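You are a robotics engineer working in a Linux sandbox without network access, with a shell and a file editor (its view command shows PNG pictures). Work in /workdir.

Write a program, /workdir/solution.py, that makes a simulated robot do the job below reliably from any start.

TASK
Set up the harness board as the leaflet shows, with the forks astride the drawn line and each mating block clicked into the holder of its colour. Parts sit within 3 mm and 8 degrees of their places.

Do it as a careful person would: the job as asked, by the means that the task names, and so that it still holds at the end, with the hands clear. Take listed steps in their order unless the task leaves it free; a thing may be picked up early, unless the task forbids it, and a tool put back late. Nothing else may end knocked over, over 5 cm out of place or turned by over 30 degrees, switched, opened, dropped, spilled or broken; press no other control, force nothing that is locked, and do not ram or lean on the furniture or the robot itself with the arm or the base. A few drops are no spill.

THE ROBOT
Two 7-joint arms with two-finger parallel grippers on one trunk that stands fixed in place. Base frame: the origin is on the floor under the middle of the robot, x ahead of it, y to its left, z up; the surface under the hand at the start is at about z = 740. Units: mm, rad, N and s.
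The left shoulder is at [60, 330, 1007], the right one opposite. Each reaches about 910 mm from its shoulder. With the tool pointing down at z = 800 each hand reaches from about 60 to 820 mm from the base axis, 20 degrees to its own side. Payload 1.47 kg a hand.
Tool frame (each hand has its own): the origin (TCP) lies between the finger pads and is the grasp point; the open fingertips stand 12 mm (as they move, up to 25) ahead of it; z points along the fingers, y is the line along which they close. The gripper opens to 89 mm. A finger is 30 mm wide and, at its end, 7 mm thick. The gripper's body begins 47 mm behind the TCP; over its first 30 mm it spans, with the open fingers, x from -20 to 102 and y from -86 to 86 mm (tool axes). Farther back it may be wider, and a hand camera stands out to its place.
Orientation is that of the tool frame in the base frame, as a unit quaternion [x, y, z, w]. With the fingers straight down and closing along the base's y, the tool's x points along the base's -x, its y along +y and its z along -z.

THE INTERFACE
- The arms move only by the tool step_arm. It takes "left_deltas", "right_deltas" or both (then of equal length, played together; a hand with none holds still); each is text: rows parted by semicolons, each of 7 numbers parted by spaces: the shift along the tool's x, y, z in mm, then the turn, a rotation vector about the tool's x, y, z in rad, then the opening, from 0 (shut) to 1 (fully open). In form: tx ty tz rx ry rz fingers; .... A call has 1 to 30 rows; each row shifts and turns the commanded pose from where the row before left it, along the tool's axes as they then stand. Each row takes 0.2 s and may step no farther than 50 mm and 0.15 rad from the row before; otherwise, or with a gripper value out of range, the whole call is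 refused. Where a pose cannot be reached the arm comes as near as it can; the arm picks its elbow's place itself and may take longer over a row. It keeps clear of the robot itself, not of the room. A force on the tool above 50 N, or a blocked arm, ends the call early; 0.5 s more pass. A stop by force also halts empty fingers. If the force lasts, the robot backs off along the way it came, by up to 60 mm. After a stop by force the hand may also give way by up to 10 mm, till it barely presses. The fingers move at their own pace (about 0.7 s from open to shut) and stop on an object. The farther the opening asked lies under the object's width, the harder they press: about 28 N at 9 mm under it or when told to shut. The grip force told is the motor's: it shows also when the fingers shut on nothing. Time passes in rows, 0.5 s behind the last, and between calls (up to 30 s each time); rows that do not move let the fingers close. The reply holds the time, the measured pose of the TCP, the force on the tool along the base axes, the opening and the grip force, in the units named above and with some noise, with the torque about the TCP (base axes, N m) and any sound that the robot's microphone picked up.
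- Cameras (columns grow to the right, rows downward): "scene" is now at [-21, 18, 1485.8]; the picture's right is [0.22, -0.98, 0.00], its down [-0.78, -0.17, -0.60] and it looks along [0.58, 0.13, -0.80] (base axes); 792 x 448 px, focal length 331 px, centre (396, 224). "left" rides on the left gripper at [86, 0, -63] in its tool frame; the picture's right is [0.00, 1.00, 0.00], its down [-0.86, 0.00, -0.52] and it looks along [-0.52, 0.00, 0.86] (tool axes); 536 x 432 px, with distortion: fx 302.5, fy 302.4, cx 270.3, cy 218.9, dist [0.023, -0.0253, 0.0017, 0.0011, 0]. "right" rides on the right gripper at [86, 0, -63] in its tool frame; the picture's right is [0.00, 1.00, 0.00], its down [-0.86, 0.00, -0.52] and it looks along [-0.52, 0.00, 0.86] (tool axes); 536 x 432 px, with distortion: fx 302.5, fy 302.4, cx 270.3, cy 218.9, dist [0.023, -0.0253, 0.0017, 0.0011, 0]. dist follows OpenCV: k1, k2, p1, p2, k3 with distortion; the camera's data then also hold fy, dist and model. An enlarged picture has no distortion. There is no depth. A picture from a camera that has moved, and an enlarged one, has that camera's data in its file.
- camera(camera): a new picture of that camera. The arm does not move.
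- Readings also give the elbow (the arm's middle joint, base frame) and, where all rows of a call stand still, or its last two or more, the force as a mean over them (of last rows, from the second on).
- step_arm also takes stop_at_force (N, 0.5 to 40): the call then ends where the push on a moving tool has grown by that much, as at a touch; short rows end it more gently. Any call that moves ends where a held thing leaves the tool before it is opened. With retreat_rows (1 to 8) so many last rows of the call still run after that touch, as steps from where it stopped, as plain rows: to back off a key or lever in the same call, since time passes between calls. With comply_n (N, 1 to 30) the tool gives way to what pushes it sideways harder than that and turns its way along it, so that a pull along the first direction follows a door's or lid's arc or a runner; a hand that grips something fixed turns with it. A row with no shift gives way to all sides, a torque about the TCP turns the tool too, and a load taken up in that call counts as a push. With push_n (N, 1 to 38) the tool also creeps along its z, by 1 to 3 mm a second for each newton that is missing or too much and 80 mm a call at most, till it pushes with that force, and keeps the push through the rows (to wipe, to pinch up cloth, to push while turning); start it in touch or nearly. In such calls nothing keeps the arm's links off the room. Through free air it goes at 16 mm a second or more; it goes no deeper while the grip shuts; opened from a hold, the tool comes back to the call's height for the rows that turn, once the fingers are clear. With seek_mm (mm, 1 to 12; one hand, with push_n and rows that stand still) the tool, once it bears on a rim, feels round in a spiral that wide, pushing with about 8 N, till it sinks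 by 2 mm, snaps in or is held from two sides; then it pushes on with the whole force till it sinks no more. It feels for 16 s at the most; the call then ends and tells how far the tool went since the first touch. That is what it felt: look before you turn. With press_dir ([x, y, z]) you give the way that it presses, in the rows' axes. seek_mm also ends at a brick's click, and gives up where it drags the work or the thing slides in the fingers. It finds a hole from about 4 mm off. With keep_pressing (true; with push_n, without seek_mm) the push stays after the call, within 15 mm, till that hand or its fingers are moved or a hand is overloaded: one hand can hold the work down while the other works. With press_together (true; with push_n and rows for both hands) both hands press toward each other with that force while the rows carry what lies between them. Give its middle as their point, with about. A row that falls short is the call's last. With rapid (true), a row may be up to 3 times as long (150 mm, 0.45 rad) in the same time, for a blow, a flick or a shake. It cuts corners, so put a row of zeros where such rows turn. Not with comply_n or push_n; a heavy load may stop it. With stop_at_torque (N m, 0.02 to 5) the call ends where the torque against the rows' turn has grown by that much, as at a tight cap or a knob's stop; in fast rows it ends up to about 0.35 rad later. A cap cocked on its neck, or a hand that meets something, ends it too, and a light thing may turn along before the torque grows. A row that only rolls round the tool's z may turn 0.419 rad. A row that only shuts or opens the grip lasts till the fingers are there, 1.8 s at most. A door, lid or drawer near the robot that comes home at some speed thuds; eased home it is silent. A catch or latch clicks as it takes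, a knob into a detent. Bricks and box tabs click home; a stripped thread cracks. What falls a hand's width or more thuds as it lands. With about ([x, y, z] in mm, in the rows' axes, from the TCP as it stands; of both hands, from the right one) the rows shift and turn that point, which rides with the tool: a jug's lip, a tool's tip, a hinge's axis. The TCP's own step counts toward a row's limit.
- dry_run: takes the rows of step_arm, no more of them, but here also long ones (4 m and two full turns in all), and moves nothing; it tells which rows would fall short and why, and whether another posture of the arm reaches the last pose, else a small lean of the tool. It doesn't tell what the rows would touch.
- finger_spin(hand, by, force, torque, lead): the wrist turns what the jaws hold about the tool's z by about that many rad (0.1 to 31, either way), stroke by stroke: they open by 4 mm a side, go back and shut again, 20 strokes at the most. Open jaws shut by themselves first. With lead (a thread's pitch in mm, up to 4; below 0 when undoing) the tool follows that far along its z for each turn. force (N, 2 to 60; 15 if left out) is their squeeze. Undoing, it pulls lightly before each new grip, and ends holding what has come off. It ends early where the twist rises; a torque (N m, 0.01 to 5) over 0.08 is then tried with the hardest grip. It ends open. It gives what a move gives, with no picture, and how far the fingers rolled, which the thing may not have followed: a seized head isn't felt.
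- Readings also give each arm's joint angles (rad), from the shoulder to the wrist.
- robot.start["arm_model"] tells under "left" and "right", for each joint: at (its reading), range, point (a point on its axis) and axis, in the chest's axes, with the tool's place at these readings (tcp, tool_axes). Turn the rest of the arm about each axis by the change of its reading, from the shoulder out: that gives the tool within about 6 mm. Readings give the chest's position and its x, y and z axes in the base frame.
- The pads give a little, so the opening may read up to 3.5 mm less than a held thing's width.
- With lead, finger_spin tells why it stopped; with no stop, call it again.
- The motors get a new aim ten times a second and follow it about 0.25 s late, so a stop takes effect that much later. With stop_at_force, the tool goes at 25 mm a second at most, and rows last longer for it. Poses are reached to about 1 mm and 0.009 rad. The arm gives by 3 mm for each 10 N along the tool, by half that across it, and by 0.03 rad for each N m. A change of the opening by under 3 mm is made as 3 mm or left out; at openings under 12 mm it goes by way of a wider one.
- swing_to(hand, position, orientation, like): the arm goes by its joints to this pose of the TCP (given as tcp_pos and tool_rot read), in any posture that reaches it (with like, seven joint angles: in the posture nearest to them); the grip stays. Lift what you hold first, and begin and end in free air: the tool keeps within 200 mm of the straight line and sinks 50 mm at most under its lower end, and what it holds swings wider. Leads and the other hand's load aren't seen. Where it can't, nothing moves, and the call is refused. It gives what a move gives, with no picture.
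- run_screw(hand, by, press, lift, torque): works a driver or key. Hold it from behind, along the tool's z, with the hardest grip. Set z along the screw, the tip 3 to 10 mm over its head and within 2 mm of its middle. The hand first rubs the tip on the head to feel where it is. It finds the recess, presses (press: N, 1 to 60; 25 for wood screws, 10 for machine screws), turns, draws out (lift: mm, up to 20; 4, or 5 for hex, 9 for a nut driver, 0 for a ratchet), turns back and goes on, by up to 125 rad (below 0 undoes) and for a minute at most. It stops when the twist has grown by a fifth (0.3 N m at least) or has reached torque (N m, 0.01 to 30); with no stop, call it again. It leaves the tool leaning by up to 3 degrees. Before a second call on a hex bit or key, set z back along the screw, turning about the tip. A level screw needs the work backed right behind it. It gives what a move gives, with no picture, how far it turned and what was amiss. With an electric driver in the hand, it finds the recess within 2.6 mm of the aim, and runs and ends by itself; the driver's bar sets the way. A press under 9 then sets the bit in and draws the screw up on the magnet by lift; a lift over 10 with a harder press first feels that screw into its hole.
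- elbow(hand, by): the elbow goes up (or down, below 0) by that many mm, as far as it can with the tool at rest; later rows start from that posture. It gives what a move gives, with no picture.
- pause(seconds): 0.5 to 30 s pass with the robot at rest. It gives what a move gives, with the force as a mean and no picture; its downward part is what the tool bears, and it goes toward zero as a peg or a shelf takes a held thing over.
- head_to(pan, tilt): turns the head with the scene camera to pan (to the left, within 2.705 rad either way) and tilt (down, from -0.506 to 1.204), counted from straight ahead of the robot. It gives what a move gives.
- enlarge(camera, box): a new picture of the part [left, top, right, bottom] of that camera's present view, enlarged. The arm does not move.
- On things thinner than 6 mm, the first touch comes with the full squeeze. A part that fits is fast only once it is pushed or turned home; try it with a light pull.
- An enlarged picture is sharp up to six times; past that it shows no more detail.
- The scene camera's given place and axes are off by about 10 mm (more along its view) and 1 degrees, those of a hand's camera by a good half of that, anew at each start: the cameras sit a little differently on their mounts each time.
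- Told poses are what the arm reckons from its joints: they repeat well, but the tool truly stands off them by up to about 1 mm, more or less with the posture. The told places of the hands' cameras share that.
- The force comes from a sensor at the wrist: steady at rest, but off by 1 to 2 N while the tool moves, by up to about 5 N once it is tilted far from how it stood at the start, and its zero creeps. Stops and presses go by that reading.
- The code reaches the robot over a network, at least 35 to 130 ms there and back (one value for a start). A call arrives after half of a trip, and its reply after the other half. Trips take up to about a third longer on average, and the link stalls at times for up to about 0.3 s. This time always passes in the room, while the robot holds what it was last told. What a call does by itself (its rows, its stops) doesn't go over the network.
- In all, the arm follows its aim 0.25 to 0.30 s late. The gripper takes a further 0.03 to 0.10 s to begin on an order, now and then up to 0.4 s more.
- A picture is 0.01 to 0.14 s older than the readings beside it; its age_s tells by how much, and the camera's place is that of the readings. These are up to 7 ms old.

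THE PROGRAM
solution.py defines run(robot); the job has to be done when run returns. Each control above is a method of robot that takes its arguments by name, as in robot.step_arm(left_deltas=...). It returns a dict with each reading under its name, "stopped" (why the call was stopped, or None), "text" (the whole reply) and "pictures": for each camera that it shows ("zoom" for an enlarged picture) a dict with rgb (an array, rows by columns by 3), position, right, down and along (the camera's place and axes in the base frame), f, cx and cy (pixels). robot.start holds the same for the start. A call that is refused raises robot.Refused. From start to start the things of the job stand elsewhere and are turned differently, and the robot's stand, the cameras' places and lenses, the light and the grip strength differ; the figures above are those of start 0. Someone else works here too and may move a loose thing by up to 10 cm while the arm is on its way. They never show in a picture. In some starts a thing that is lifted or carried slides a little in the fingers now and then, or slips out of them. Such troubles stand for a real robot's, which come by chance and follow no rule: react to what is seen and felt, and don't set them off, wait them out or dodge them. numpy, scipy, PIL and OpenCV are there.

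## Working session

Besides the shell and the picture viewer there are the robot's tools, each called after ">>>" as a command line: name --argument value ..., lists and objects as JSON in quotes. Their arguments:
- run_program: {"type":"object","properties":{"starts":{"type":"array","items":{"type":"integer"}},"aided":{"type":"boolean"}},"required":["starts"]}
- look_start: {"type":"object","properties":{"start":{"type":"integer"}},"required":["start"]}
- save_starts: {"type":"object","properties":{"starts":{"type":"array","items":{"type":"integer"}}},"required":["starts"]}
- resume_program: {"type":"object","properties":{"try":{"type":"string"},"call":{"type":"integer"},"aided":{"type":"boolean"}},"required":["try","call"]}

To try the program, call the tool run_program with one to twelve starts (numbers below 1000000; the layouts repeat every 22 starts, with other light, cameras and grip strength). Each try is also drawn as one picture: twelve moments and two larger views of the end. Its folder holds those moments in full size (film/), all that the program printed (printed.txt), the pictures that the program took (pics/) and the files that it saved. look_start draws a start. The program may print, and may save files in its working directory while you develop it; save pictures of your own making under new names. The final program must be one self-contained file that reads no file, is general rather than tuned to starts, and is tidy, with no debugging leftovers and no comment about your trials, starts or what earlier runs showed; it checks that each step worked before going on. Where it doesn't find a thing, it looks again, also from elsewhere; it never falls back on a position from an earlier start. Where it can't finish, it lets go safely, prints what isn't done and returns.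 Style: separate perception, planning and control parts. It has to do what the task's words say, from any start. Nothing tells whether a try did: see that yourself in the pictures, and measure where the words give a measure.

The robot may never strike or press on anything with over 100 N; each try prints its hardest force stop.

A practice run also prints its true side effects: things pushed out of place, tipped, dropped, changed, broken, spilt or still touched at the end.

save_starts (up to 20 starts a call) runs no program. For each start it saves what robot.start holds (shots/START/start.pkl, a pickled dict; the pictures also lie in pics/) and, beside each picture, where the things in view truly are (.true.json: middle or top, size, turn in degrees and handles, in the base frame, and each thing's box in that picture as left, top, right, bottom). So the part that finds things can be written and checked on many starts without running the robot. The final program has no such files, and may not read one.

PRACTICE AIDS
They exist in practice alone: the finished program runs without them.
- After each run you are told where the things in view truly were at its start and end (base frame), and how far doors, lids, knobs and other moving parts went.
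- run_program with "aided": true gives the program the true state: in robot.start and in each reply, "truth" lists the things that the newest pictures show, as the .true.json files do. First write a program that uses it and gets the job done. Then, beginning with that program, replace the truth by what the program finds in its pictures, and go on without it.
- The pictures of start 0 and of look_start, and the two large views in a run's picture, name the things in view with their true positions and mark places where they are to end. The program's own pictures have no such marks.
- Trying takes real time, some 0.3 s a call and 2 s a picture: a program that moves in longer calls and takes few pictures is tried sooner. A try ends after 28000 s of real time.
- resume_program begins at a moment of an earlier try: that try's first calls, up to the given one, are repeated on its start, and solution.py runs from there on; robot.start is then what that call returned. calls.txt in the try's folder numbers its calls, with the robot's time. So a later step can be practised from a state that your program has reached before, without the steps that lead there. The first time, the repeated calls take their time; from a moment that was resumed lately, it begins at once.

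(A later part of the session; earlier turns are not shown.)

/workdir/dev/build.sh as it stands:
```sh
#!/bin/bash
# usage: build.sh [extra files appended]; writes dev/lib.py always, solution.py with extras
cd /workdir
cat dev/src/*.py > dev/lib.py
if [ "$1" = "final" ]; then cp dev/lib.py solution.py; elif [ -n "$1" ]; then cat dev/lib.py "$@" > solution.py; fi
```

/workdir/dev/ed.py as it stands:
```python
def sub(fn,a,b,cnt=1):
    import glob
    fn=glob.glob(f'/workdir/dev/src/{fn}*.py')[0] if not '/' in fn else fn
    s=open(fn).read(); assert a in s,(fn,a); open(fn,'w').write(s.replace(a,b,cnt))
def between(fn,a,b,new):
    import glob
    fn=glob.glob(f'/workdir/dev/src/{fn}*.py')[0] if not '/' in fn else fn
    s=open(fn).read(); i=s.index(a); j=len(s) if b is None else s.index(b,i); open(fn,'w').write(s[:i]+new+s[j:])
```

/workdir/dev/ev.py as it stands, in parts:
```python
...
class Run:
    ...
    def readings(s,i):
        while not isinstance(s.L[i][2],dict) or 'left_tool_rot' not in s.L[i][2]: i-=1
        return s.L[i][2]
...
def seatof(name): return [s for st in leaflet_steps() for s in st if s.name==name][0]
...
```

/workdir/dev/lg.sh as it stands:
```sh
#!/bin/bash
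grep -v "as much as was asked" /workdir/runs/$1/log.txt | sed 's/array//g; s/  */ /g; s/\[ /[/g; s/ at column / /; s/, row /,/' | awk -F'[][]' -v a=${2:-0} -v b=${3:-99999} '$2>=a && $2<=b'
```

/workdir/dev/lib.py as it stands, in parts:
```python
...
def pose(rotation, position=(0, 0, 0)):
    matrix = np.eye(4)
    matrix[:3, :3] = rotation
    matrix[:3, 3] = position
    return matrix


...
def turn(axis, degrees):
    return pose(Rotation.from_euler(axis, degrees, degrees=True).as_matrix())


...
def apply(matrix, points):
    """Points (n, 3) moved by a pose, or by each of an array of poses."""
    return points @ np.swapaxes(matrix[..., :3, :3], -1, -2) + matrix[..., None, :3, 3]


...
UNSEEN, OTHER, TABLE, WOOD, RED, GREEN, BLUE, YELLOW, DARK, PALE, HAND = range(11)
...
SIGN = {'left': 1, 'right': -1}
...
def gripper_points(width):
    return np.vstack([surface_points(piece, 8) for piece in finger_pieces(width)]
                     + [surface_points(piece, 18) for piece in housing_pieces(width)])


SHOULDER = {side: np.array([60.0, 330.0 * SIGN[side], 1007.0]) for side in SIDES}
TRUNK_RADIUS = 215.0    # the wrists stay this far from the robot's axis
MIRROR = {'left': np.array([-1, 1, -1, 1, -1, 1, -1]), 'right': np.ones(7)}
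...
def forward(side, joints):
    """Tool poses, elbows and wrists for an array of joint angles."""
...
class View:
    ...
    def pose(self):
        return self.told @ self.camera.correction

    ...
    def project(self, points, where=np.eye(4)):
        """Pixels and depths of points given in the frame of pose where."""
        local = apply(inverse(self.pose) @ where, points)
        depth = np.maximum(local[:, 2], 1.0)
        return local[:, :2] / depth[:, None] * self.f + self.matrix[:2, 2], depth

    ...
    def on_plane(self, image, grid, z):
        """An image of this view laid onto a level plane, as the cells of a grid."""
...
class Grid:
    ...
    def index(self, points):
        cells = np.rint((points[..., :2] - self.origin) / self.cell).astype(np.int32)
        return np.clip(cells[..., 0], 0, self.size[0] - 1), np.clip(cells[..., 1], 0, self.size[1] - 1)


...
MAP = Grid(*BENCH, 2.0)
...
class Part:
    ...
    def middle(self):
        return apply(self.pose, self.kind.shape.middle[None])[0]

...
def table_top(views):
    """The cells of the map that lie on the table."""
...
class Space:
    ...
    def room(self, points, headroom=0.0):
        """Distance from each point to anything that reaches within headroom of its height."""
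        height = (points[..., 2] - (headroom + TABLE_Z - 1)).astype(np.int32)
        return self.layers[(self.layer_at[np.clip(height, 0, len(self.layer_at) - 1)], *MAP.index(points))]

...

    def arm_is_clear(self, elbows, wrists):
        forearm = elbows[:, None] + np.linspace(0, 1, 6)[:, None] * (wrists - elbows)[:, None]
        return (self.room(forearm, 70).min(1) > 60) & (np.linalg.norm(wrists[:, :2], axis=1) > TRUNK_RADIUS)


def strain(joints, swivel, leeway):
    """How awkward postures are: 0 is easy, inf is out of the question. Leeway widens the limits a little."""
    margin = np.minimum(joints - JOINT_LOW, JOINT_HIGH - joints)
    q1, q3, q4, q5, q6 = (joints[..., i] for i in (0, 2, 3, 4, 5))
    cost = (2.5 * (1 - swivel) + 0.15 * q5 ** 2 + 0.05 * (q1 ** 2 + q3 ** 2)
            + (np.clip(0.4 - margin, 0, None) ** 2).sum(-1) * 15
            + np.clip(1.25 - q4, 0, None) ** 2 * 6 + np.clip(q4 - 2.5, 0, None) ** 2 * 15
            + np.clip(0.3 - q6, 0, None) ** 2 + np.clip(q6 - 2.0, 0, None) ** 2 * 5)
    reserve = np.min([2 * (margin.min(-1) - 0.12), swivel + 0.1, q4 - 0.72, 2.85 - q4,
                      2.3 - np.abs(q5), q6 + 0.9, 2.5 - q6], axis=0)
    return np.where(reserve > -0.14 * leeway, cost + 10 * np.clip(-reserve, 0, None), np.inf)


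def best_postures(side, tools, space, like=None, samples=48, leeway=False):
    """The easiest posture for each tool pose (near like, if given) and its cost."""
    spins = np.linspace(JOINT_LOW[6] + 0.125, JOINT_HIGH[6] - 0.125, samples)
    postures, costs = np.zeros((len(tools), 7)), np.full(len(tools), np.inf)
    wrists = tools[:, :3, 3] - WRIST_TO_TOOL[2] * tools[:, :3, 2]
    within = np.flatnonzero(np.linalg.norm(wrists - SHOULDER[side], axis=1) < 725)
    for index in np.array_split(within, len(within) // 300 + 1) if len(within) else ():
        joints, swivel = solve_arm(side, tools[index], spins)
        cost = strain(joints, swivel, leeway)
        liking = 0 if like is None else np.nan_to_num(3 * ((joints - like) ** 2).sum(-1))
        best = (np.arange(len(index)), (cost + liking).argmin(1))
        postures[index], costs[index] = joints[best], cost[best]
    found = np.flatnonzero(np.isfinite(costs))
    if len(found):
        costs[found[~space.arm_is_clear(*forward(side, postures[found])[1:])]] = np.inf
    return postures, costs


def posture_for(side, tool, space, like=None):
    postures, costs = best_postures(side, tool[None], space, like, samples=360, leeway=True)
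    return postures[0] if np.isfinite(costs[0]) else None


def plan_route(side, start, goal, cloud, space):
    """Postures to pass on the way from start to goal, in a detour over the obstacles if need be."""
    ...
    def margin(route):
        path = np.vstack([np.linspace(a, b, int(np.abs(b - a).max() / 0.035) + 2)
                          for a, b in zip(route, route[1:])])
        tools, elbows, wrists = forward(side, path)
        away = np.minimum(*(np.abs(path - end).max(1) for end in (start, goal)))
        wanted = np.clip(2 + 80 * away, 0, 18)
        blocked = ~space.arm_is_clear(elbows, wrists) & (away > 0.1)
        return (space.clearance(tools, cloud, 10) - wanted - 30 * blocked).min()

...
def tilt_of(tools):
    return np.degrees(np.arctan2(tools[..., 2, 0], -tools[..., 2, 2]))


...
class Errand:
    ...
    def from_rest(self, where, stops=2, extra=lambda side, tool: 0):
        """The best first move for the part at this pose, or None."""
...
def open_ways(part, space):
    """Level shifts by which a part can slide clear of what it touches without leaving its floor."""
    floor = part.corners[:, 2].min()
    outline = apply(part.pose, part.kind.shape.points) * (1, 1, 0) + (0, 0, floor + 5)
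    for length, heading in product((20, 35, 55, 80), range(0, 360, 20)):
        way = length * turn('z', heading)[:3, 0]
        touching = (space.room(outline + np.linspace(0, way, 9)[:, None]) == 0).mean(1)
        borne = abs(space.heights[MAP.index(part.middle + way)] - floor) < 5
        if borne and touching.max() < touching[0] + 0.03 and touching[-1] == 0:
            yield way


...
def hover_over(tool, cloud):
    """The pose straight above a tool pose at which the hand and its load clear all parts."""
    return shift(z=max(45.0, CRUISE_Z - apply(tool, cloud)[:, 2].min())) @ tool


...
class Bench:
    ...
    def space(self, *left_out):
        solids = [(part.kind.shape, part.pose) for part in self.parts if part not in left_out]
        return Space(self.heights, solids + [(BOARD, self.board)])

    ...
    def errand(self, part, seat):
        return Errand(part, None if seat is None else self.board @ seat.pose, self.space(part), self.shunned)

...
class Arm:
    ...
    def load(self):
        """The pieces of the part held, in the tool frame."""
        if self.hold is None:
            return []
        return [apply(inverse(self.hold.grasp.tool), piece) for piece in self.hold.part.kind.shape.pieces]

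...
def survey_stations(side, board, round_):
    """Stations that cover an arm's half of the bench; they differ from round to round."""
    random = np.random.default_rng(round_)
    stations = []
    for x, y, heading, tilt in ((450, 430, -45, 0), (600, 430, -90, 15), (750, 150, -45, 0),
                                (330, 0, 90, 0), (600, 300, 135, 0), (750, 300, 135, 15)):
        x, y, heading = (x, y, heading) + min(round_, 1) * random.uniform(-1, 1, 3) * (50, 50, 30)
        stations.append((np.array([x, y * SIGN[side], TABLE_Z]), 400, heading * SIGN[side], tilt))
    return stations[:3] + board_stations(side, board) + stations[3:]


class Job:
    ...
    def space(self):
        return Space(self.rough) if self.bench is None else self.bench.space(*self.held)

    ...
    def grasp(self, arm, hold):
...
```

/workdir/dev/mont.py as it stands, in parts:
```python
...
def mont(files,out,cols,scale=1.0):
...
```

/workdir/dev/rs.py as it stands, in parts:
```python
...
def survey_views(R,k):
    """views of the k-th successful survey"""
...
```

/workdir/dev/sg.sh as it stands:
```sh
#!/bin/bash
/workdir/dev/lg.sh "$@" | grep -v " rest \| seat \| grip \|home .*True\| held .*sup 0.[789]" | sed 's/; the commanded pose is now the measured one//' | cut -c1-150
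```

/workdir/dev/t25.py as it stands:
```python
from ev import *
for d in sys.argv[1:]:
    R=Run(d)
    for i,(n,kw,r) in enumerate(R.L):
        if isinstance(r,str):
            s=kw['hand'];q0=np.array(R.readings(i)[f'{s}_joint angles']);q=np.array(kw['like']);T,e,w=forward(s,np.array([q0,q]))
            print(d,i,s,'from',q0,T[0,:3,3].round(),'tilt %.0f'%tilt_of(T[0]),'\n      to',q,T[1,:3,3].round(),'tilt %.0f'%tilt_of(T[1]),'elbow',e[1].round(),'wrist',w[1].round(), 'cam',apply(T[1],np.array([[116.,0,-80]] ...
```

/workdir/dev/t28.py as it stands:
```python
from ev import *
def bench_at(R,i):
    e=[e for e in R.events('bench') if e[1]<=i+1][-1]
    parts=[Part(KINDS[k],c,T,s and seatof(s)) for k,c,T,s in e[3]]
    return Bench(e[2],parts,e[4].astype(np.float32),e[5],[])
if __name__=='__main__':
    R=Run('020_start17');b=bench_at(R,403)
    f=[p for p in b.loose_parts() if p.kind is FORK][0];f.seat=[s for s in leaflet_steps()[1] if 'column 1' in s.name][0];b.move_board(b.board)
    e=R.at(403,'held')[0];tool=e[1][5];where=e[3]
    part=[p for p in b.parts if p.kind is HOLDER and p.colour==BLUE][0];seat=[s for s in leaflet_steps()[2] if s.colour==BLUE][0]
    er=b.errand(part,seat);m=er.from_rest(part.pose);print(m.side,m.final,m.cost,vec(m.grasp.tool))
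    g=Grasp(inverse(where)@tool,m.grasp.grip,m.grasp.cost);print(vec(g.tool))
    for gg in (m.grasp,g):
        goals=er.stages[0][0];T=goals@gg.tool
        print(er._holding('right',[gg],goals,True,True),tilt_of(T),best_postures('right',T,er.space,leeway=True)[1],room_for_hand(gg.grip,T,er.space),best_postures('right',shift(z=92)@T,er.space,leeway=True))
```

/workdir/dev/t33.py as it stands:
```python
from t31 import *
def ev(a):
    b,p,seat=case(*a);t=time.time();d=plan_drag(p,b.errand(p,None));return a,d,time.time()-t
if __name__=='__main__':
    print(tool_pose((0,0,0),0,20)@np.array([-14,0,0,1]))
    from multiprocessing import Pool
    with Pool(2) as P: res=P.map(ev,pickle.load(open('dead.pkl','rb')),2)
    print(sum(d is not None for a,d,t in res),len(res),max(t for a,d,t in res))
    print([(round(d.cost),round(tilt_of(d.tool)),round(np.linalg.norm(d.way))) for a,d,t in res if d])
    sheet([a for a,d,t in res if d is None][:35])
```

View /workdir/dev/a.png

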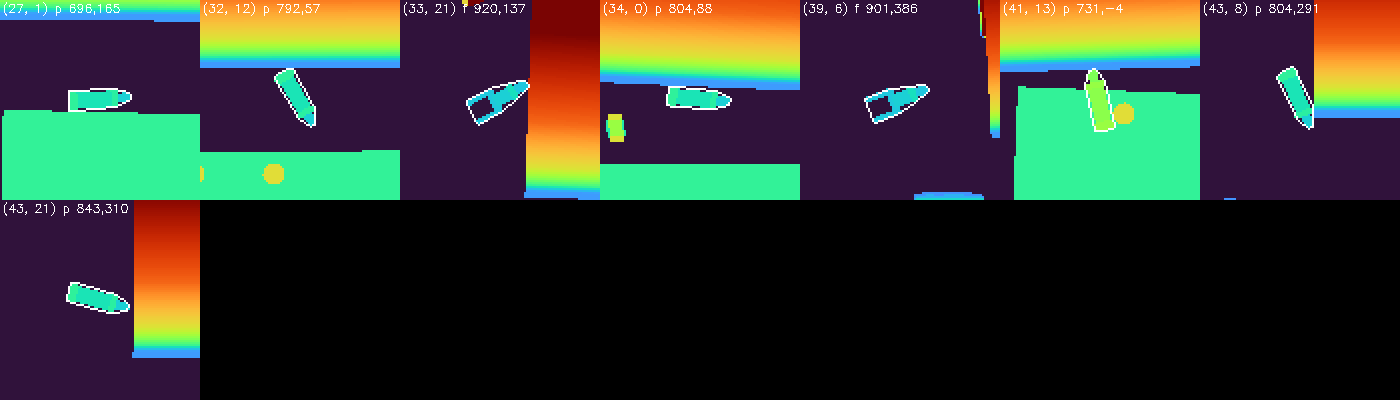

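```bash
cd /workdir/dev; export OMP_NUM_THREADS=1 OPENBLAS_NUM_THREADS=1; python - <<'E'
from ed import *
sub('44',"""    for length, heading in product((20, 35, 55, 80), range(0, 360, 20)):
        way = length * turn('z', heading)[:3, 0]
""","""    lengthwise = np.degrees(np.arctan2(part.pose[1, 2], part.pose[0, 2]))
    for length, heading in product((20, 35, 55, 80), np.arange(0, 360, 22.5)):
        way = length * turn('z', lengthwise + heading)[:3, 0]
""")
E
./build.sh; python t33.py | head -2 | tail -1; cat rs.py
```

```text
34 43 6.202867269515991
from ev import *
import lib
def survey_views(R,k):
    """views of the k-th successful survey"""
    e=R.events('bench')[k];end=e[1];i=end-1
    while R.L[i][0]!='head_to': i-=1
    cams={}
    for s in SIDES:
        r=R.L[0][2];c=Camera(s);p=dict(r['pictures'][s]);p['rgb']=cv2.imdecode(np.frombuffer(p['rgb'],np.uint8),1)
        View(c,p,pose(Rotation.from_quat(r[f'{s}_tool_rot']).as_matrix(),r[f'{s}_tcp_pos']),88.7);c.correction=e[6][s];cams[s]=c
    V=[]
    for j in range(i,end):
        if R.L[j][0]=='camera' and R.L[j][1]['camera']!='scene':
            s=R.L[j][1]['camera'];r=R.readings(j)
            V.append(View(cams[s],R.pic(j),pose(Rotation.from_quat(r[f'{s}_tool_rot']).as_matrix(),r[f'{s}_tcp_pos']),r[f'{s}_width']))
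    return e,V
def true_parts(R,end):
    out={}
    for j in range(end-1,-1,-1):
        if R.L[j][0]=='head_to' : break
        for t in R.L[j][2].get('truth',[]) if isinstance(R.L[j][2],dict) else []:
            nm=t['name']
            if 'board' in nm or 'rack' in nm: continue
            kind=POST if 'post' in nm else FORK if 'fork' in nm else HOLDER if 'holder' in nm else BLOCK if 'block' in nm else None
            if kind is None: continue
            col=YELLOW if kind is POST else DARK if kind is FORK else COLOURS[nm.split()[0]]
            if not any(k[0] is kind and k[1]==col and np.linalg.norm(np.array(k[2])-t['centre'])<8 for k in out): out[kind,col,tuple(t['centre'])]=(t['yaw'],t['tilt'])
    return out
def explain(kind,colour,views,spot,by_wood=True):
    views=clearest_views(views,spot)
    poses=resting_poses(kind,spot,by_wood);poses,gains=slide_silhouettes(kind.shape,colour,views,poses,spot)
    for start in distinct(poses,gains,3):
        g=gains[np.abs(poses-start).sum((1,2)).argmin()]
        for doubt in [(4,4,.1,.1,.1,10)]+[(4,4,5,10,10,10)]*by_wood:
            fit=fit_shape(kind.shape,colour,views,start,doubt,reach=4,noise=0.4);p=Part(kind,colour,fit.pose);start=fit.pose
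            f2=fit_shape(kind.shape,None,views,start,(.3,.3,.3,.5,.5,.5),reach=1,noise=0.4)
            print('gain %.0f'%g,p.middle,p.pose[:3,2],'like %.2f sup %.2f all-edge %.2f'%(likeness(p,views),fit.support,f2.support))
if __name__=='__main__':
    R=Run(sys.argv[1]);k=int(sys.argv[2]);e,V=survey_views(R,k)
    if len(sys.argv)>3:
        kind=[k for k in KINDS if k.name==sys.argv[3]][0];col={**COLOURS,'dark':DARK,'yellow':YELLOW}[sys.argv[4]];at=np.array([float(x) for x in sys.argv[5].split(',')])
        cloud=colour_clouds(V,{col})[col];spot=min(lumps(cloud,40),key=lambda s:np.linalg.norm(s[:2]-at));print(spot)
        explain(kind,col,V,spot)
    else:
        T=true_parts(R,e[1]);P=[Part(KINDS[k],c,W,s) for k,c,W,s in e[3]]
        for (kind,col,c),(yaw,tilt) in T.items():
            m=min([p for p in P if p.kind is kind and p.colour==col],key=lambda p:np.linalg.norm(p.middle-c),default=None)
            d=99 if m is None else np.linalg.norm(m.middle-c);t=None if m is None else np.degrees(np.arccos(np.clip(m.pose[2,2],-1,1)))
            if d>3.5 or abs(t-tilt)>12: print(kind.name,col,c,yaw,tilt,'<-',m and m.middle,t)
```

```bash
cd /workdir/dev; export OMP_NUM_THREADS=1 OPENBLAS_NUM_THREADS=1; python rs.py 026_start65 4;  python rs.py 026_start65 4 block red 415,-269; python - <<'E'
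from rs import *
R=Run('026_start65');e,V=survey_views(R,4);spot=np.array([415,-269,749.])
ims=[]
for v in V:
    p=v.project(spot[None])[0][0]
    if 0<p[0]<536 and 0<p[1]<432:
        im=np.pad(bgr(v),((50,50),(50,50),(0,0)))[int(p[1]):int(p[1])+100,int(p[0]):int(p[0])+100];ims.append(cv2.resize(im,None,fx=2,fy=2))
print(len(ims),len(V));mont(ims,'a.png',6,1)
E
```

```text
block 4 (415.0, -270.0, 749.0) 78.0 90 <- None None
[ 420.4  -273.13  752.01]
gain 765 [ 414.24 -270.86  753.95] [ 0.98 -0.22  0.  ] like 0.96 sup 0.79 all-edge 0.61
gain 765 [ 414.19 -272.26  753.32] [ 0.97 -0.23  0.08] like 0.98 sup 0.91 all-edge 0.70
gain 764 [ 416.02 -271.75  748.85] [ 0.05  1.   -0.  ] like 0.94 sup 0.89 all-edge 0.73
gain 764 [ 415.76 -272.13  749.74] [ 0.06  0.99 -0.12] like 0.95 sup 0.85 all-edge 0.67
gain 763 [ 415.18 -269.5   748.85] [ 0.98 -0.21  0.  ] like 0.97 sup 0.91 all-edge 0.83
gain 763 [ 415.12 -269.68  749.03] [ 0.98 -0.22  0.03] like 0.96 sup 0.93 all-edge 0.84
5 20
```

View /workdir/dev/a.png

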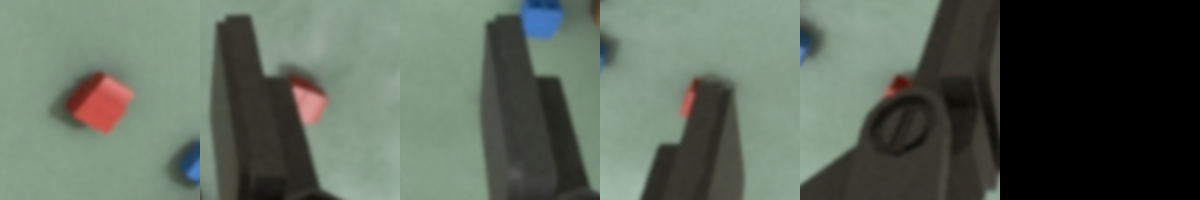

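```bash
cd /workdir/dev; export OMP_NUM_THREADS=1 OPENBLAS_NUM_THREADS=1; cat > t34.py <<'E'
from rs import *
ims=[]
for d,k in [a.split(':') for a in sys.argv[1:]]:
    R=Run(d);e,V=survey_views(R,int(k))
    n=sum(cv2.erode((~np.isin(v.on_plane(v.labels,MAP,750),(UNSEEN,HAND))).astype('uint8'),np.ones((15,15))) for v in V)
    im=np.array([[0,0,128],[0,0,255],[0,160,255],[0,255,255],[0,255,0]]+[[0,140,0]]*30,'uint8')[n]
    im[~table_top(V)]//=3
    for x in (300,500,700,900): im[MAP.index(np.array([x,0,0.]))[0]]=255
    for y in (-400,0,400): im[:,MAP.index(np.array([0,y,0.]))[1]]=255
    ims.append(im[::-1,::-1].copy())
mont(ims,'a.png',3,0.55)
E
python t34.py 024_start55:0 024_start57:0 024_start58:0 024_start59:0 024_start60:0 024_start62:0 026_start65:2 026_start65:3 026_start65:4
```

```text
(no output)
```

View /workdir/dev/a.png

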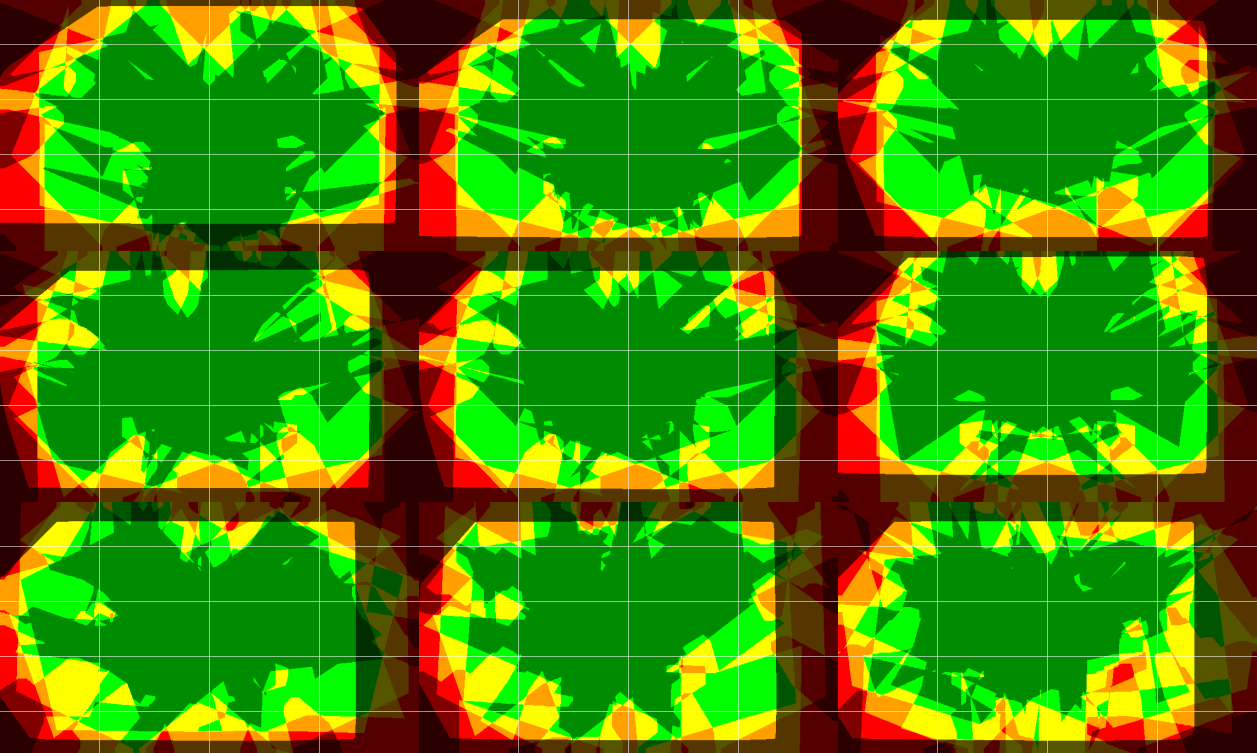

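```bash
cd /workdir/dev; export OMP_NUM_THREADS=1 OPENBLAS_NUM_THREADS=1; python - <<'E'
from ed import *
sub('70',"""    for x, y, heading, tilt in ((450, 430, -45, 0), (600, 430, -90, 15), (750, 150, -45, 0),
                                (330, 0, 90, 0), (600, 300, 135, 0), (750, 300, 135, 15)):""","""    for x, y, heading, tilt in ((450, 430, -45, 0), (600, 430, -90, 15), (750, 150, -45, 0), (330, 0, 90, 0),
                                (330, 250, 135, 0), (600, 300, 135, 0), (750, 300, 135, 15)):""")
E
./build.sh; python t25.py 024_start55 024_start60 | cut -c1-220 | head -60; grep -h REFUSED ../runs/024_start*/log.txt | cut -d' ' -f2- | cut -c1-250 | sort | uniq -c; grep -c REFUSED ../runs/024_start*/log.txt
```

```text
024_start55 423 right from [ 1.15  0.73 -0.01  1.46 -0.51  1.23  0.3 ] [396. 151. 819.] tilt -12 
      to [ 1.4   0.87 -0.1   1.37 -0.98  1.47  2.26] [395. 179. 857.] tilt 64 elbow [ 108.  -77. 1157.] wrist [ 191.  229. 1007.] cam [376. 190. 996.]
024_start55 425 right from [ 1.28  0.8  -0.06  1.42 -0.74  1.35  1.29] [398. 157. 829.] tilt 32 
      to [ 1.4   0.87 -0.1   1.37 -0.98  1.47  2.26] [395. 179. 857.] tilt 64 elbow [ 108.  -77. 1157.] wrist [ 191.  229. 1007.] cam [376. 190. 996.]
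024_start55 427 right from [ 1.35  0.84 -0.08  1.39 -0.86  1.41  1.77] [397. 166. 840.] tilt 53 
      to [ 1.4   0.87 -0.1   1.37 -0.98  1.47  2.26] [395. 179. 857.] tilt 64 elbow [ 108.  -77. 1157.] wrist [ 191.  229. 1007.] cam [376. 190. 996.]
024_start55 428 right from [ 1.35  0.84 -0.08  1.39 -0.86  1.41  1.77] [397. 166. 840.] tilt 53 
      to [ 1.38  0.85 -0.09  1.38 -0.92  1.44  2.02] [396. 172. 848.] tilt 59 elbow [ 114.  -81. 1161.] wrist [ 205.  225. 1013.] cam [400. 203. 985.]
024_start55 491 right from [ 0.66  0.33 -0.07  1.69 -0.66  1.51  2.28] [ 546. -179.  982.] tilt 43 
      to [ 1.4   0.88 -0.09  1.35 -0.98  1.49  2.26] [394. 181. 857.] tilt 64 elbow [ 109.  -76. 1154.] wrist [ 191.  233. 1007.] cam [376. 192. 996.]
024_start55 493 right from [ 1.03  0.61 -0.08  1.51 -0.82  1.5   2.27] [514.   7. 926.] tilt 54 
      to [ 1.4   0.88 -0.09  1.35 -0.98  1.49  2.26] [394. 181. 857.] tilt 64 elbow [ 109.  -76. 1154.] wrist [ 191.  233. 1007.] cam [376. 192. 996.]
024_start55 495 right from [ 1.21  0.74 -0.08  1.43 -0.9   1.49  2.26] [466.  97. 893.] tilt 59 
      to [ 1.4   0.88 -0.09  1.35 -0.98  1.49  2.26] [394. 181. 857.] tilt 64 elbow [ 109.  -76. 1154.] wrist [ 191.  233. 1007.] cam [376. 192. 996.]
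024_start55 497 right from [ 1.29  0.81 -0.07  1.4  -0.95  1.5   2.26] [434. 139. 875.] tilt 62 
      to [ 1.4   0.88 -0.09  1.35 -0.98  1.49  2.26] [394. 181. 857.] tilt 64 elbow [ 109.  -76. 1154.] wrist [ 191.  233. 1007.] cam [376. 192. 996.]
024_start60 363 right from [ 0.87  0.45  0.11  1.77 -0.07  0.92  1.53] [387. 136. 856.] tilt 1 
      to [ 1.39  0.75 -0.03  1.56 -1.01  1.48  2.36] [365. 149. 857.] tilt 64 elbow [ 103.  -96. 1186.] wrist [ 166.  202. 1012.] cam [346. 160. 996.]
024_start60 365 right from [ 1.14  0.6   0.03  1.67 -0.53  1.2   1.94] [362. 119. 821.] tilt 29 
      to [ 1.39  0.75 -0.03  1.56 -1.01  1.48  2.36] [365. 149. 857.] tilt 64 elbow [ 103.  -96. 1186.] wrist [ 166.  202. 1012.] cam [346. 160. 996.]
024_start60 367 right from [ 1.27  0.67 -0.01  1.62 -0.76  1.34  2.15] [366. 125. 831.] tilt 47 
      to [ 1.39  0.75 -0.03  1.56 -1.01  1.48  2.36] [365. 149. 857.] tilt 64 elbow [ 103.  -96. 1186.] wrist [ 166.  202. 1012.] cam [346. 160. 996.]
024_start60 368 right from [ 1.27  0.67 -0.01  1.62 -0.76  1.34  2.15] [366. 125. 831.] tilt 47 
      to [ 1.33  0.71 -0.02  1.59 -0.89  1.41  2.25] [367. 135. 842.] tilt 56 elbow [ 116. -106. 1195.] wrist [ 194.  191. 1025.] cam [372. 145. 982.]
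024_start60 435 right from [ 0.65  0.23 -0.01  1.85 -0.69  1.49  2.35] [ 512. -188.  973.] tilt 45 
      to [ 1.4   0.73 -0.04  1.6  -1.03  1.45  2.36] [366. 148. 857.] tilt 64 elbow [ 102. -100. 1191.] wrist [ 166.  196. 1012.] cam [347. 159. 996.]
024_start60 437 right from [ 1.02  0.47 -0.03  1.74 -0.86  1.47  2.36] [478. -15. 920.] tilt 55 
      to [ 1.4   0.73 -0.04  1.6  -1.03  1.45  2.36] [366. 148. 857.] tilt 64 elbow [ 102. -100. 1191.] wrist [ 166.  196. 1012.] cam [347. 159. 996.]
024_start60 439 right from [ 1.21  0.6  -0.03  1.67 -0.95  1.46  2.36] [433.  69. 890.] tilt 60 
      to [ 1.4   0.73 -0.04  1.6  -1.03  1.45  2.36] [366. 148. 857.] tilt 64 elbow [ 102. -100. 1191.] wrist [ 166.  196. 1012.] cam [347. 159. 996.]
024_start60 441 right from [ 1.28  0.67 -0.    1.63 -1.    1.47  2.37] [402. 110. 874.] tilt 62 
      to [ 1.4   0.73 -0.04  1.6  -1.03  1.45  2.36] [366. 148. 857.] tilt 64 elbow [ 102. -100. 1191.] wrist [ 166.  196. 1012.] cam [347. 159. 996.]
024_start60 509 right from [ 0.58  0.16 -0.01  1.89 -0.6   1.38  2.28] [ 516. -188.  977.] tilt 36 
      to [ 1.31  0.62 -0.03  1.65 -0.89  1.29  2.26] [376. 144. 859.] tilt 51 elbow [ 116. -124. 1214.] wrist [ 206.  174. 1051.] cam [ 385.  139. 1000.]
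024_start60 511 right from [ 0.94  0.39 -0.02  1.77 -0.74  1.34  2.27] [485. -17. 923.] tilt 44 
      to [ 1.31  0.62 -0.03  1.65 -0.89  1.29  2.26] [376. 144. 859.] tilt 51 elbow [ 116. -124. 1214.] wrist [ 206.  174. 1051.] cam [ 385.  139. 1000.]
024_start60 513 right from [ 1.13  0.51 -0.02  1.71 -0.82  1.32  2.27] [440.  67. 892.] tilt 48 
      to [ 1.31  0.62 -0.03  1.65 -0.89  1.29  2.26] [376. 144. 859.] tilt 51 elbow [ 116. -124. 1214.] wrist [ 206.  174. 1051.] cam [ 385.  139. 1000.]
024_start60 515 right from [ 1.19  0.57  0.01  1.68 -0.87  1.32  2.27] [411. 106. 876.] tilt 50 
      to [ 1.31  0.62 -0.03  1.65 -0.89  1.29  2.26] [376. 144. 859.] tilt 51 elbow [ 116. -124. 1214.] wrist [ 206.  174. 1051.] cam [ 385.  139. 1000.]
     20 REFUSED it found no way there; nothing moved
../runs/024_start55/log.txt:8
../runs/024_start57/log.txt:0
../runs/024_start58/log.txt:0
../runs/024_start59/log.txt:0
../runs/024_start60/log.txt:12
../runs/024_start62/log.txt:0
../runs/024_start63/log.txt:0
../runs/024_start64/log.txt:0
../runs/024_start65/log.txt:0
../runs/024_start78/log.txt:0
```

```bash
cd /workdir/dev; export OMP_NUM_THREADS=1 OPENBLAS_NUM_THREADS=1; cat > t35.py <<'E'
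from ev import *
import glob,os
acc=[];ref=[]
for d in sorted(glob.glob('/workdir/runs/0[12]*_start*')):
    if not os.path.exists(d+'/rec.pkl'): continue
    try: L=pickle.load(open(d+'/rec.pkl','rb'))
    except Exception: continue
    last=None
    for i,(n,kw,r) in enumerate(L):
        if n=='swing_to' and 'like' in kw:
            if isinstance(r,str): ref.append((d[-11:],i,kw['hand'],np.array(kw['like']),np.array(last[kw['hand']+'_joint angles'])))
            else: acc.append((kw['hand'],np.array(r[kw['hand']+'_joint angles']),np.array(kw['like'])))
        if isinstance(r,dict) and 'left_tool_rot' in r: last=r
pickle.dump((acc,ref),open('swings.pkl','wb'));print(len(acc),len(ref))
E
python t35.py; cat > t36.py <<'E'
from ev import *
acc,ref=pickle.load(open('swings.pkl','rb'))
def feats(s,q):
    T,e,w=forward(s,q);e,w=e[0],w[0];qq=q*MIRROR[s];fore=Rotation.from_euler('ZYZ',qq[:3])*Rotation.from_euler('Y',qq[3])
    k=e+fore.apply([-77.5,0,0]);P=np.linspace(k,w,30);r=np.linalg.norm(P[:,:2],axis=1);j=r.argmin()
    P2=np.linspace(e,w,30);r2=np.linalg.norm(P2[:,:2],axis=1)
    return np.r_[np.linalg.norm(e[:2]),e[2],r[j],P[j]*(1,SIGN[s],1),r2.min(),np.linalg.norm(w[:2]),w[2]]
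A=np.array([feats(s,q) for s,q,l in acc]);np.set_printoptions(precision=0,suppress=True)
print('elbow r,z | tube r, point | line r | wrist r,z');print(A[np.argsort(A[:,2])[:22]])
seen=set()
for d,i,s,q,q0 in ref:
    f=feats(s,q);key=tuple((f/5).round())
    if key in seen: continue
    seen.add(key);print(d,i,s[0],f,'%.2f'%np.abs(q-q0).max())
E
python t36.py
```

```text
7893 30
elbow r,z | tube r, point | line r | wrist r,z
[[ 145. 1208.  115.  100.   56. 1260.  138.  288. 1025.]
 [ 130. 1099.  120.  116.   32. 1174.  128.  352. 1088.]
 [ 202. 1262.  130.  126.   31. 1210.  131.  188. 1062.]
 [ 147. 1164.  135.  130.   38. 1226.  140.  309. 1018.]
 [ 206. 1262.  141.  137.   34. 1211.  142.  199. 1064.]
 [ 185. 1264.  143.   42.  137. 1326.  180.  354. 1207.]
 [ 153. 1080.  144.  143.   18. 1149.  153.  377. 1002.]
 [ 187. 1265.  145.   46.  137. 1323.  180.  347. 1207.]
 [ 156. 1170.  147.  140.   44. 1231.  149.  308. 1020.]
 [ 161. 1185.  147.  140.   48. 1241.  151.  308. 1048.]
 [ 157. 1161.  147.  140.   48. 1228.  152.  336. 1058.]
 [ 200. 1270.  151.   57.  139. 1315.  181.  316. 1209.]
 [ 172. 1213.  152.  141.   56. 1260.  156.  301. 1099.]
 [ 168. 1202.  152.  141.   55. 1250.  155.  283. 1023.]
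 [ 162. 1172.  152.  144.   49. 1235.  156.  321. 1033.]
 [ 173. 1213.  152.  141.   56. 1260.  156.  302. 1100.]
 [ 170. 1205.  152.  146.   43. 1240.  152.  277. 1036.]
 [ 173. 1214.  152.  141.   57. 1261.  156.  301. 1100.]
 [ 173. 1214.  152.  141.   57. 1261.  156.  302. 1099.]
 [ 173. 1213.  152.  142.   56. 1260.  156.  302. 1099.]
 [ 163. 1180.  153.  145.   48. 1239.  155.  318. 1059.]
 [ 173. 1213.  153.  142.   56. 1260.  157.  302. 1099.]]
/020_start5 216 l [ 137. 1129.  128.  126.   25. 1195.  134.  332. 1016.] 1.88
/020_start5 568 r [ 199. 1261.  122.  120.   20. 1200.  122.  179. 1061.] 2.15
/020_start6 136 l [ 411. 1195.  434.  325.  287. 1263.  411.  665. 1092.] 2.50
/020_start8 224 l [ 355. 1127.  367.  315.  189. 1202.  355.  598. 1119.] 2.32
023_start47 140 l [ 349. 1168.  361.  303.  197. 1240.  349.  583. 1124.] 2.18
023_start47 278 r [ 468. 1273.  531.  146.  511. 1309.  468.  658. 1013.] 1.02
024_start55 423 r [ 133. 1157.  118.  114.   30. 1218.  124.  299. 1007.] 1.96
024_start55 428 r [ 140. 1161.  127.  122.   34. 1222.  132.  304. 1013.] 0.24
024_start55 491 r [ 133. 1154.  120.  116.   29. 1215.  125.  301. 1007.] 0.74
024_start60 363 r [ 141. 1186.  119.  116.   28. 1227.  121.  262. 1012.] 0.94
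024_start60 368 r [ 157. 1195.  138.  132.   39. 1237.  139.  272. 1025.] 0.12
024_start60 435 r [ 143. 1191.  119.  117.   22. 1223.  121.  256. 1012.] 0.75
024_start60 509 r [ 170. 1214.  145.  140.   41. 1243.  147.  269. 1051.] 0.73
```

```bash
cd /workdir/dev; export OMP_NUM_THREADS=1 OPENBLAS_NUM_THREADS=1; python - <<'E'
from ed import *
sub('15' if False else '10',"TRUNK_RADIUS = 215.0    # the wrists stay this far from the robot's axis","OFF_TRUNK = (152, 152, 152, 160, 185, 215)  # least distances from the robot's axis, from the elbow to the wrist")
between('40',"    def arm_is_clear","def strain",'''    def room_for_arm(self, elbows, wrists):
        """How far forearms are from coming too near an obstacle or the trunk."""
        forearm = elbows[:, None] + np.linspace(0, 1, len(OFF_TRUNK))[:, None] * (wrists - elbows)[:, None]
        return np.minimum(self.room(forearm, 70) - 60.0, np.linalg.norm(forearm[..., :2], axis=-1) - OFF_TRUNK).min(1)


''')
sub('40',"""        costs[found[~space.arm_is_clear(*forward(side, postures[found])[1:])]] = np.inf
""","""        room = space.room_for_arm(*forward(side, postures[found])[1:])
        costs[found] += np.where(room > (0 if leeway else 8), np.clip(2 - room / 15, 0, None), np.inf)
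""")
sub('40',"blocked = ~space.arm_is_clear(elbows, wrists) & (away > 0.1)","blocked = (space.room_for_arm(elbows, wrists) < 0) & (away > 0.1)")
E
grep -n "arm_is_clear\|TRUNK_RADIUS" src/*.py; ./build.sh; ./sg.sh 024_start55 | grep -B12 -A3 "does not go in" | cut -c1-170; ./sg.sh 024_start58 | grep -B3 -A3 "no free way"; ./lg.sh 024_start59 | grep -B6 -A3 "as it lies"| cut -c1-170;  ./lg.sh 024_start78 | grep -B6 -A3 "not in sight"| cut -c1-170
```

```text
src/15_kin.py:4:TRUNK_RADIUS = 215.0    # the wrists stay this far from the robot's axis
src/40_space.py:41:    def arm_is_clear(self, elbows, wrists):
src/40_space.py:43:        return (self.room(forearm, 70).min(1) > 60) & (np.linalg.norm(wrists[:, :2], axis=1) > TRUNK_RADIUS)
src/40_space.py:73:        costs[found[~space.arm_is_clear(*forward(side, postures[found])[1:])]] = np.inf
src/40_space.py:95:        blocked = ~space.arm_is_clear(elbows, wrists) & (away > 0.1)
[589] PUSH block w 28 tilt -39 short 10.5 False
[594] feel 12 left 17.0
[594] PUSH block w 28 tilt -39 short 11.8 False
[599] feel 12 left 15.6
[599] PUSH block w 28 tilt -39 short 10.4 False
[604] feel 30 left 22.0
[605] feel 38 left 22.0
[605] PUSH block w 28 tilt -39 short 3.0 False
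[610] feel 12 left 17.1
[610] PUSH block w 28 tilt -39 short 11.9 False
[615] feel 12 left 16.6
[615] PUSH block w 28 tilt -39 short 11.4 False
[615] SETBACK the green block 4.5,4 does not go in
[619] feel 3 left 11.3
[677] SURVEY [427.9 -42.7 760. 0. 0. 3.1] 15 parts, 2 loose
[677] PLAN block [391.7 -377.7 754.9] green block 4.5,4 right w 28 tilt -0>0 final cost 1.3
[210] PLAN post [376. 230.5 749.9] post 2,2 right w 19 tilt -0>0 [315.4 3.4 749.9] cost 12.1
[229] feel 3 left 4.4
[231] PLAN post [300. 30. 749.9] post 2,2 left w 20 tilt 64>-26 final cost 3.7
[236] SETBACK the left arm has no free way
[295] SURVEY [583.2 43.7 760. -0. -0. -90.5] 15 parts, 12 loose
[295] PLAN post [300.9 30.1 749.9] post 2,2 left w 20 tilt 64>-26 final cost 6.2
[297] SETBACK the left arm has no free way
[358] SURVEY [583.2 43.9 760. -0. -0. -90.5] 15 parts, 12 loose
[358] PLAN post [301.4 29.9 749.9] post 2,2 left w 20 tilt 0>0 [285. -120.8 749.9] cost 7.9
[377] feel 3 left 4.7
[500] PLAN block [745.4 16.8 748.8] red block 0,2.5 right w 28 tilt 26>26 [390. 134.9 748.9] cost 8.9
[504] rest block (([744.3, 17.6, 749.6]), ([1.3, 0.7, -0.4, -0.6, -0. , 0.1])) sup 0.91 
[509] SETBACK the fingers missed a block
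[573] SURVEY [603. 51.4 760. -0. -0. -90.8] 15 parts, 1 loose
[573] PLAN block [729.3 -46.6 748.8] red block 0,2.5 right w 28 tilt -13>-13 [397.5 12.9 748.9] cost 11.0
[579] rest block (([728.3, -47.8, 749.1]), ([-0.2, 0.3, -1.6, 0. , -0.1, -0.2])) sup 1.00 
[579] SETBACK a block cannot be taken as it lies
[641] SURVEY [603.1 51.4 760. -0. -0. -90.7] 15 parts, 1 loose
[641] PLAN block [728.9 -46.7 748.9] red block 0,2.5 right w 28 tilt 13>13 [390. 134.9 748.9] cost 11.0
[647] rest block (([729. , -46. , 749.1]), ([0.5, 0.2, 0.5, -0.3, 0.1, -0.1])) sup 0.94 
[389] PLAN holder [664.7 -189. 760.9] red holder 0,2.5 right w 26 tilt 26>26 final cost 4.9
[393] rest holder (([665.2, -188.6, 761.7]), ([0.4, -0.5, 0.8, -0.1, -0.4, 0.4])) sup 0.94 
[398] grip 26.0
[400] held holder (([665.2, -188.5, 845.6]), ([-0.2, -0.1, -1.1, 0.2, 0.3, -0.3])) sup 0.99 
[406] held holder (([617. , 160.7, 784.3]), ([-0.3, -0.1, -0.1, 0.2, 0.5, 0.2])) sup 1.00 
[406] seat red holder 0,2.5 None
[406] SETBACK the place of the red holder 0,2.5 is not in sight
[464] SURVEY [636.7 40.1 760. 0. 0. -89.9] 15 parts, 4 loose
[470] held holder (([617.3, 159.2, 781.4]), ([-2.2, 0.2, -4.2, 0.1, 4.8, 0. ])) sup 0.95 
[470] seat red holder 0,2.5 [0.8 -0.7 0.9 0. 0. -0. ]Traceback (most recent call last):
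  File "<stdin>", line 2, in <module>
  File "/workdir/dev/ed.py", line 4, in sub
    s=open(fn).read(); assert a in s,(fn,a); open(fn,'w').write(s.replace(a,b,cnt))
                              ^^^^^^
AssertionError: ('/workdir/dev/src/10_models.py', "TRUNK_RADIUS = 215.0    # the wrists stay this far from the robot's axis")
```

```bash
cd /workdir/dev; export OMP_NUM_THREADS=1 OPENBLAS_NUM_THREADS=1; python - <<'E'
from ed import *
sub('15',"TRUNK_RADIUS = 215.0    # the wrists stay this far from the robot's axis","OFF_TRUNK = (152, 152, 152, 160, 185, 215)  # least distances from the robot's axis, from the elbow to the wrist")
between('40',"    def arm_is_clear","def strain",'''    def room_for_arm(self, elbows, wrists):
        """How far forearms are from coming too near an obstacle or the trunk."""
        forearm = elbows[:, None] + np.linspace(0, 1, len(OFF_TRUNK))[:, None] * (wrists - elbows)[:, None]
        return np.minimum(self.room(forearm, 70) - 60.0, np.linalg.norm(forearm[..., :2], axis=-1) - OFF_TRUNK).min(1)


''')
sub('40',"""        costs[found[~space.arm_is_clear(*forward(side, postures[found])[1:])]] = np.inf
""","""        room = space.room_for_arm(*forward(side, postures[found])[1:])
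        costs[found] += np.where(room > (0 if leeway else 8), np.clip(2 - room / 15, 0, None), np.inf)
""")
sub('40',"blocked = ~space.arm_is_clear(elbows, wrists) & (away > 0.1)","blocked = (space.room_for_arm(elbows, wrists) < 0) & (away > 0.1)")
E
./build.sh; ./lg.sh 024_start55 555 620 | grep -v grip | cut -c1-140; cat > t37.py <<'E'
from t28 import *
R=Run('024_start58');b=bench_at(R,295);p=min(b.parts,key=lambda p:np.linalg.norm(p.middle[:2]-(300,30)));seat=seatof('post at column 2, row 2')
m=b.errand(p,seat).from_rest(p.pose);print(m.side,m.cost,tilt_of(p.pose@m.grasp.tool),m.final)
tool=p.pose@m.grasp.tool;sp=b.space();cloud=gripper_points(34);like=posture_for(m.side,tool,sp);h=hover_over(tool,cloud);g=posture_for(m.side,h,sp,like);print(like,g,vec(h))
print(plan_route(m.side,np.array(R.readings(296)[m.side+'_joint angles']),g,cloud,sp))
E
python t37.py
```

```text
[555] SURVEY [427.8 -42.7 760. 0. 0. 3.1] 15 parts, 2 loose
[555] PLAN block [418.7 166.2 748.9] green block 4.5,4 right w 28 tilt 51>-39 [615. -450. 740.] cost 5.9
[561] rest block (([419.5, 166. , 749.6]), ([-0.3, 0.9, -0.8, 0.5, 0.3, 0.1])) sup 0.98 
[568] held block (([418.7, 165.9, 840.1]), ([-0.4, -1.6, -0.5, 1. , -0.1, -0. ])) sup 0.98 
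[574] held block (([492.4, -119.2, 801.4]), ([0. , -0.2, 0.1, -0.9, 0.2, 0. ])) sup 0.92 
[574] seat green block 4.5,4 [1.3 1.9 0.3 -0. -0.1 0.1]
[577] feel 30 left 22.6
[578] feel 38 left 22.6
[578] PUSH block w 28 tilt -39 short 3.5 False
[580] held block (([493.6, -118.3, 799.3]), ([-0. , 0.1, -0.1, 0.1, 0.1, -0.1])) sup 0.97 
[580] seat green block 4.5,4 [1.5 1.4 0.4 -0. -0. -0. ]
[583] feel 30 left 22.2
[584] feel 38 left 22.2
[584] PUSH block w 28 tilt -39 short 3.1 False
[586] held block (([492.7, -117.8, 800. ]), ([-0. , -0.1, 0. , 0. , 0. , -0. ])) sup 0.89 
[586] seat green block 4.5,4 [1.3 1.7 0.5 0.1 -0. -0.4]
[589] feel 12 left 15.7
[589] PUSH block w 28 tilt -39 short 10.5 False
[591] held block (([493.2, -116.5, 800.3]), ([0. , -1.1, -0.2, 0. , -0.4, 0. ])) sup 0.89 
[591] seat green block 4.5,4 [1.7 1.8 0.5 0.1 -0.1 0.3]
[594] feel 12 left 17.0
[594] PUSH block w 28 tilt -39 short 11.8 False
[596] held block (([493.1, -118.7, 800.4]), ([-0.1, 0.1, -0. , -0. , 0.5, -0. ])) sup 0.93 
[596] seat green block 4.5,4 [1.4 1.9 0.5 -0.1 0. 0. ]
[599] feel 12 left 15.6
[599] PUSH block w 28 tilt -39 short 10.4 False
[601] held block (([492.8, -116.5, 800. ]), ([-0. , -0.6, -0.1, -0.1, -0.3, -0. ])) sup 0.91 
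[601] seat green block 4.5,4 [1.6 1.9 0.7 0.1 -0. -0.6]
[604] feel 30 left 22.0
[605] feel 38 left 22.0
[605] PUSH block w 28 tilt -39 short 3.0 False
[607] held block (([493.3, -117.2, 798.9]), ([0.2, -1.3, -0.3, 0.2, -0.2, 0. ])) sup 0.91 
[607] seat green block 4.5,4 [1.5 1.8 0.4 0. -0. -0.4]
[610] feel 12 left 17.1
[610] PUSH block w 28 tilt -39 short 11.9 False
[612] held block (([493.1, -117.9, 800.2]), ([0. , -0.1, -0. , -0.1, -0.1, 0. ])) sup 0.91 
[612] seat green block 4.5,4 [1.7 1.8 0.6 -0.1 0.1 -0.5]
[615] feel 12 left 16.6
[615] PUSH block w 28 tilt -39 short 11.4 False
[615] SETBACK the green block 4.5,4 does not go in
[619] feel 3 left 11.3
left 7.930142305022838 -0.0028035099353350143 False
[ 0.62  0.17  0.33  2.52 -0.12  0.46 -1.05] [ 0.66 -0.08  0.3   2.47  0.03  0.74 -1.17] [287.45   7.   856.72 -89.71 156.05   0.  ]
[array([-0.81, -0.76, -0.02,  2.35, -0.01,  1.55,  2.32]), array([ 0.66, -0.08,  0.3 ,  2.47,  0.03,  0.74, -1.17])]
```

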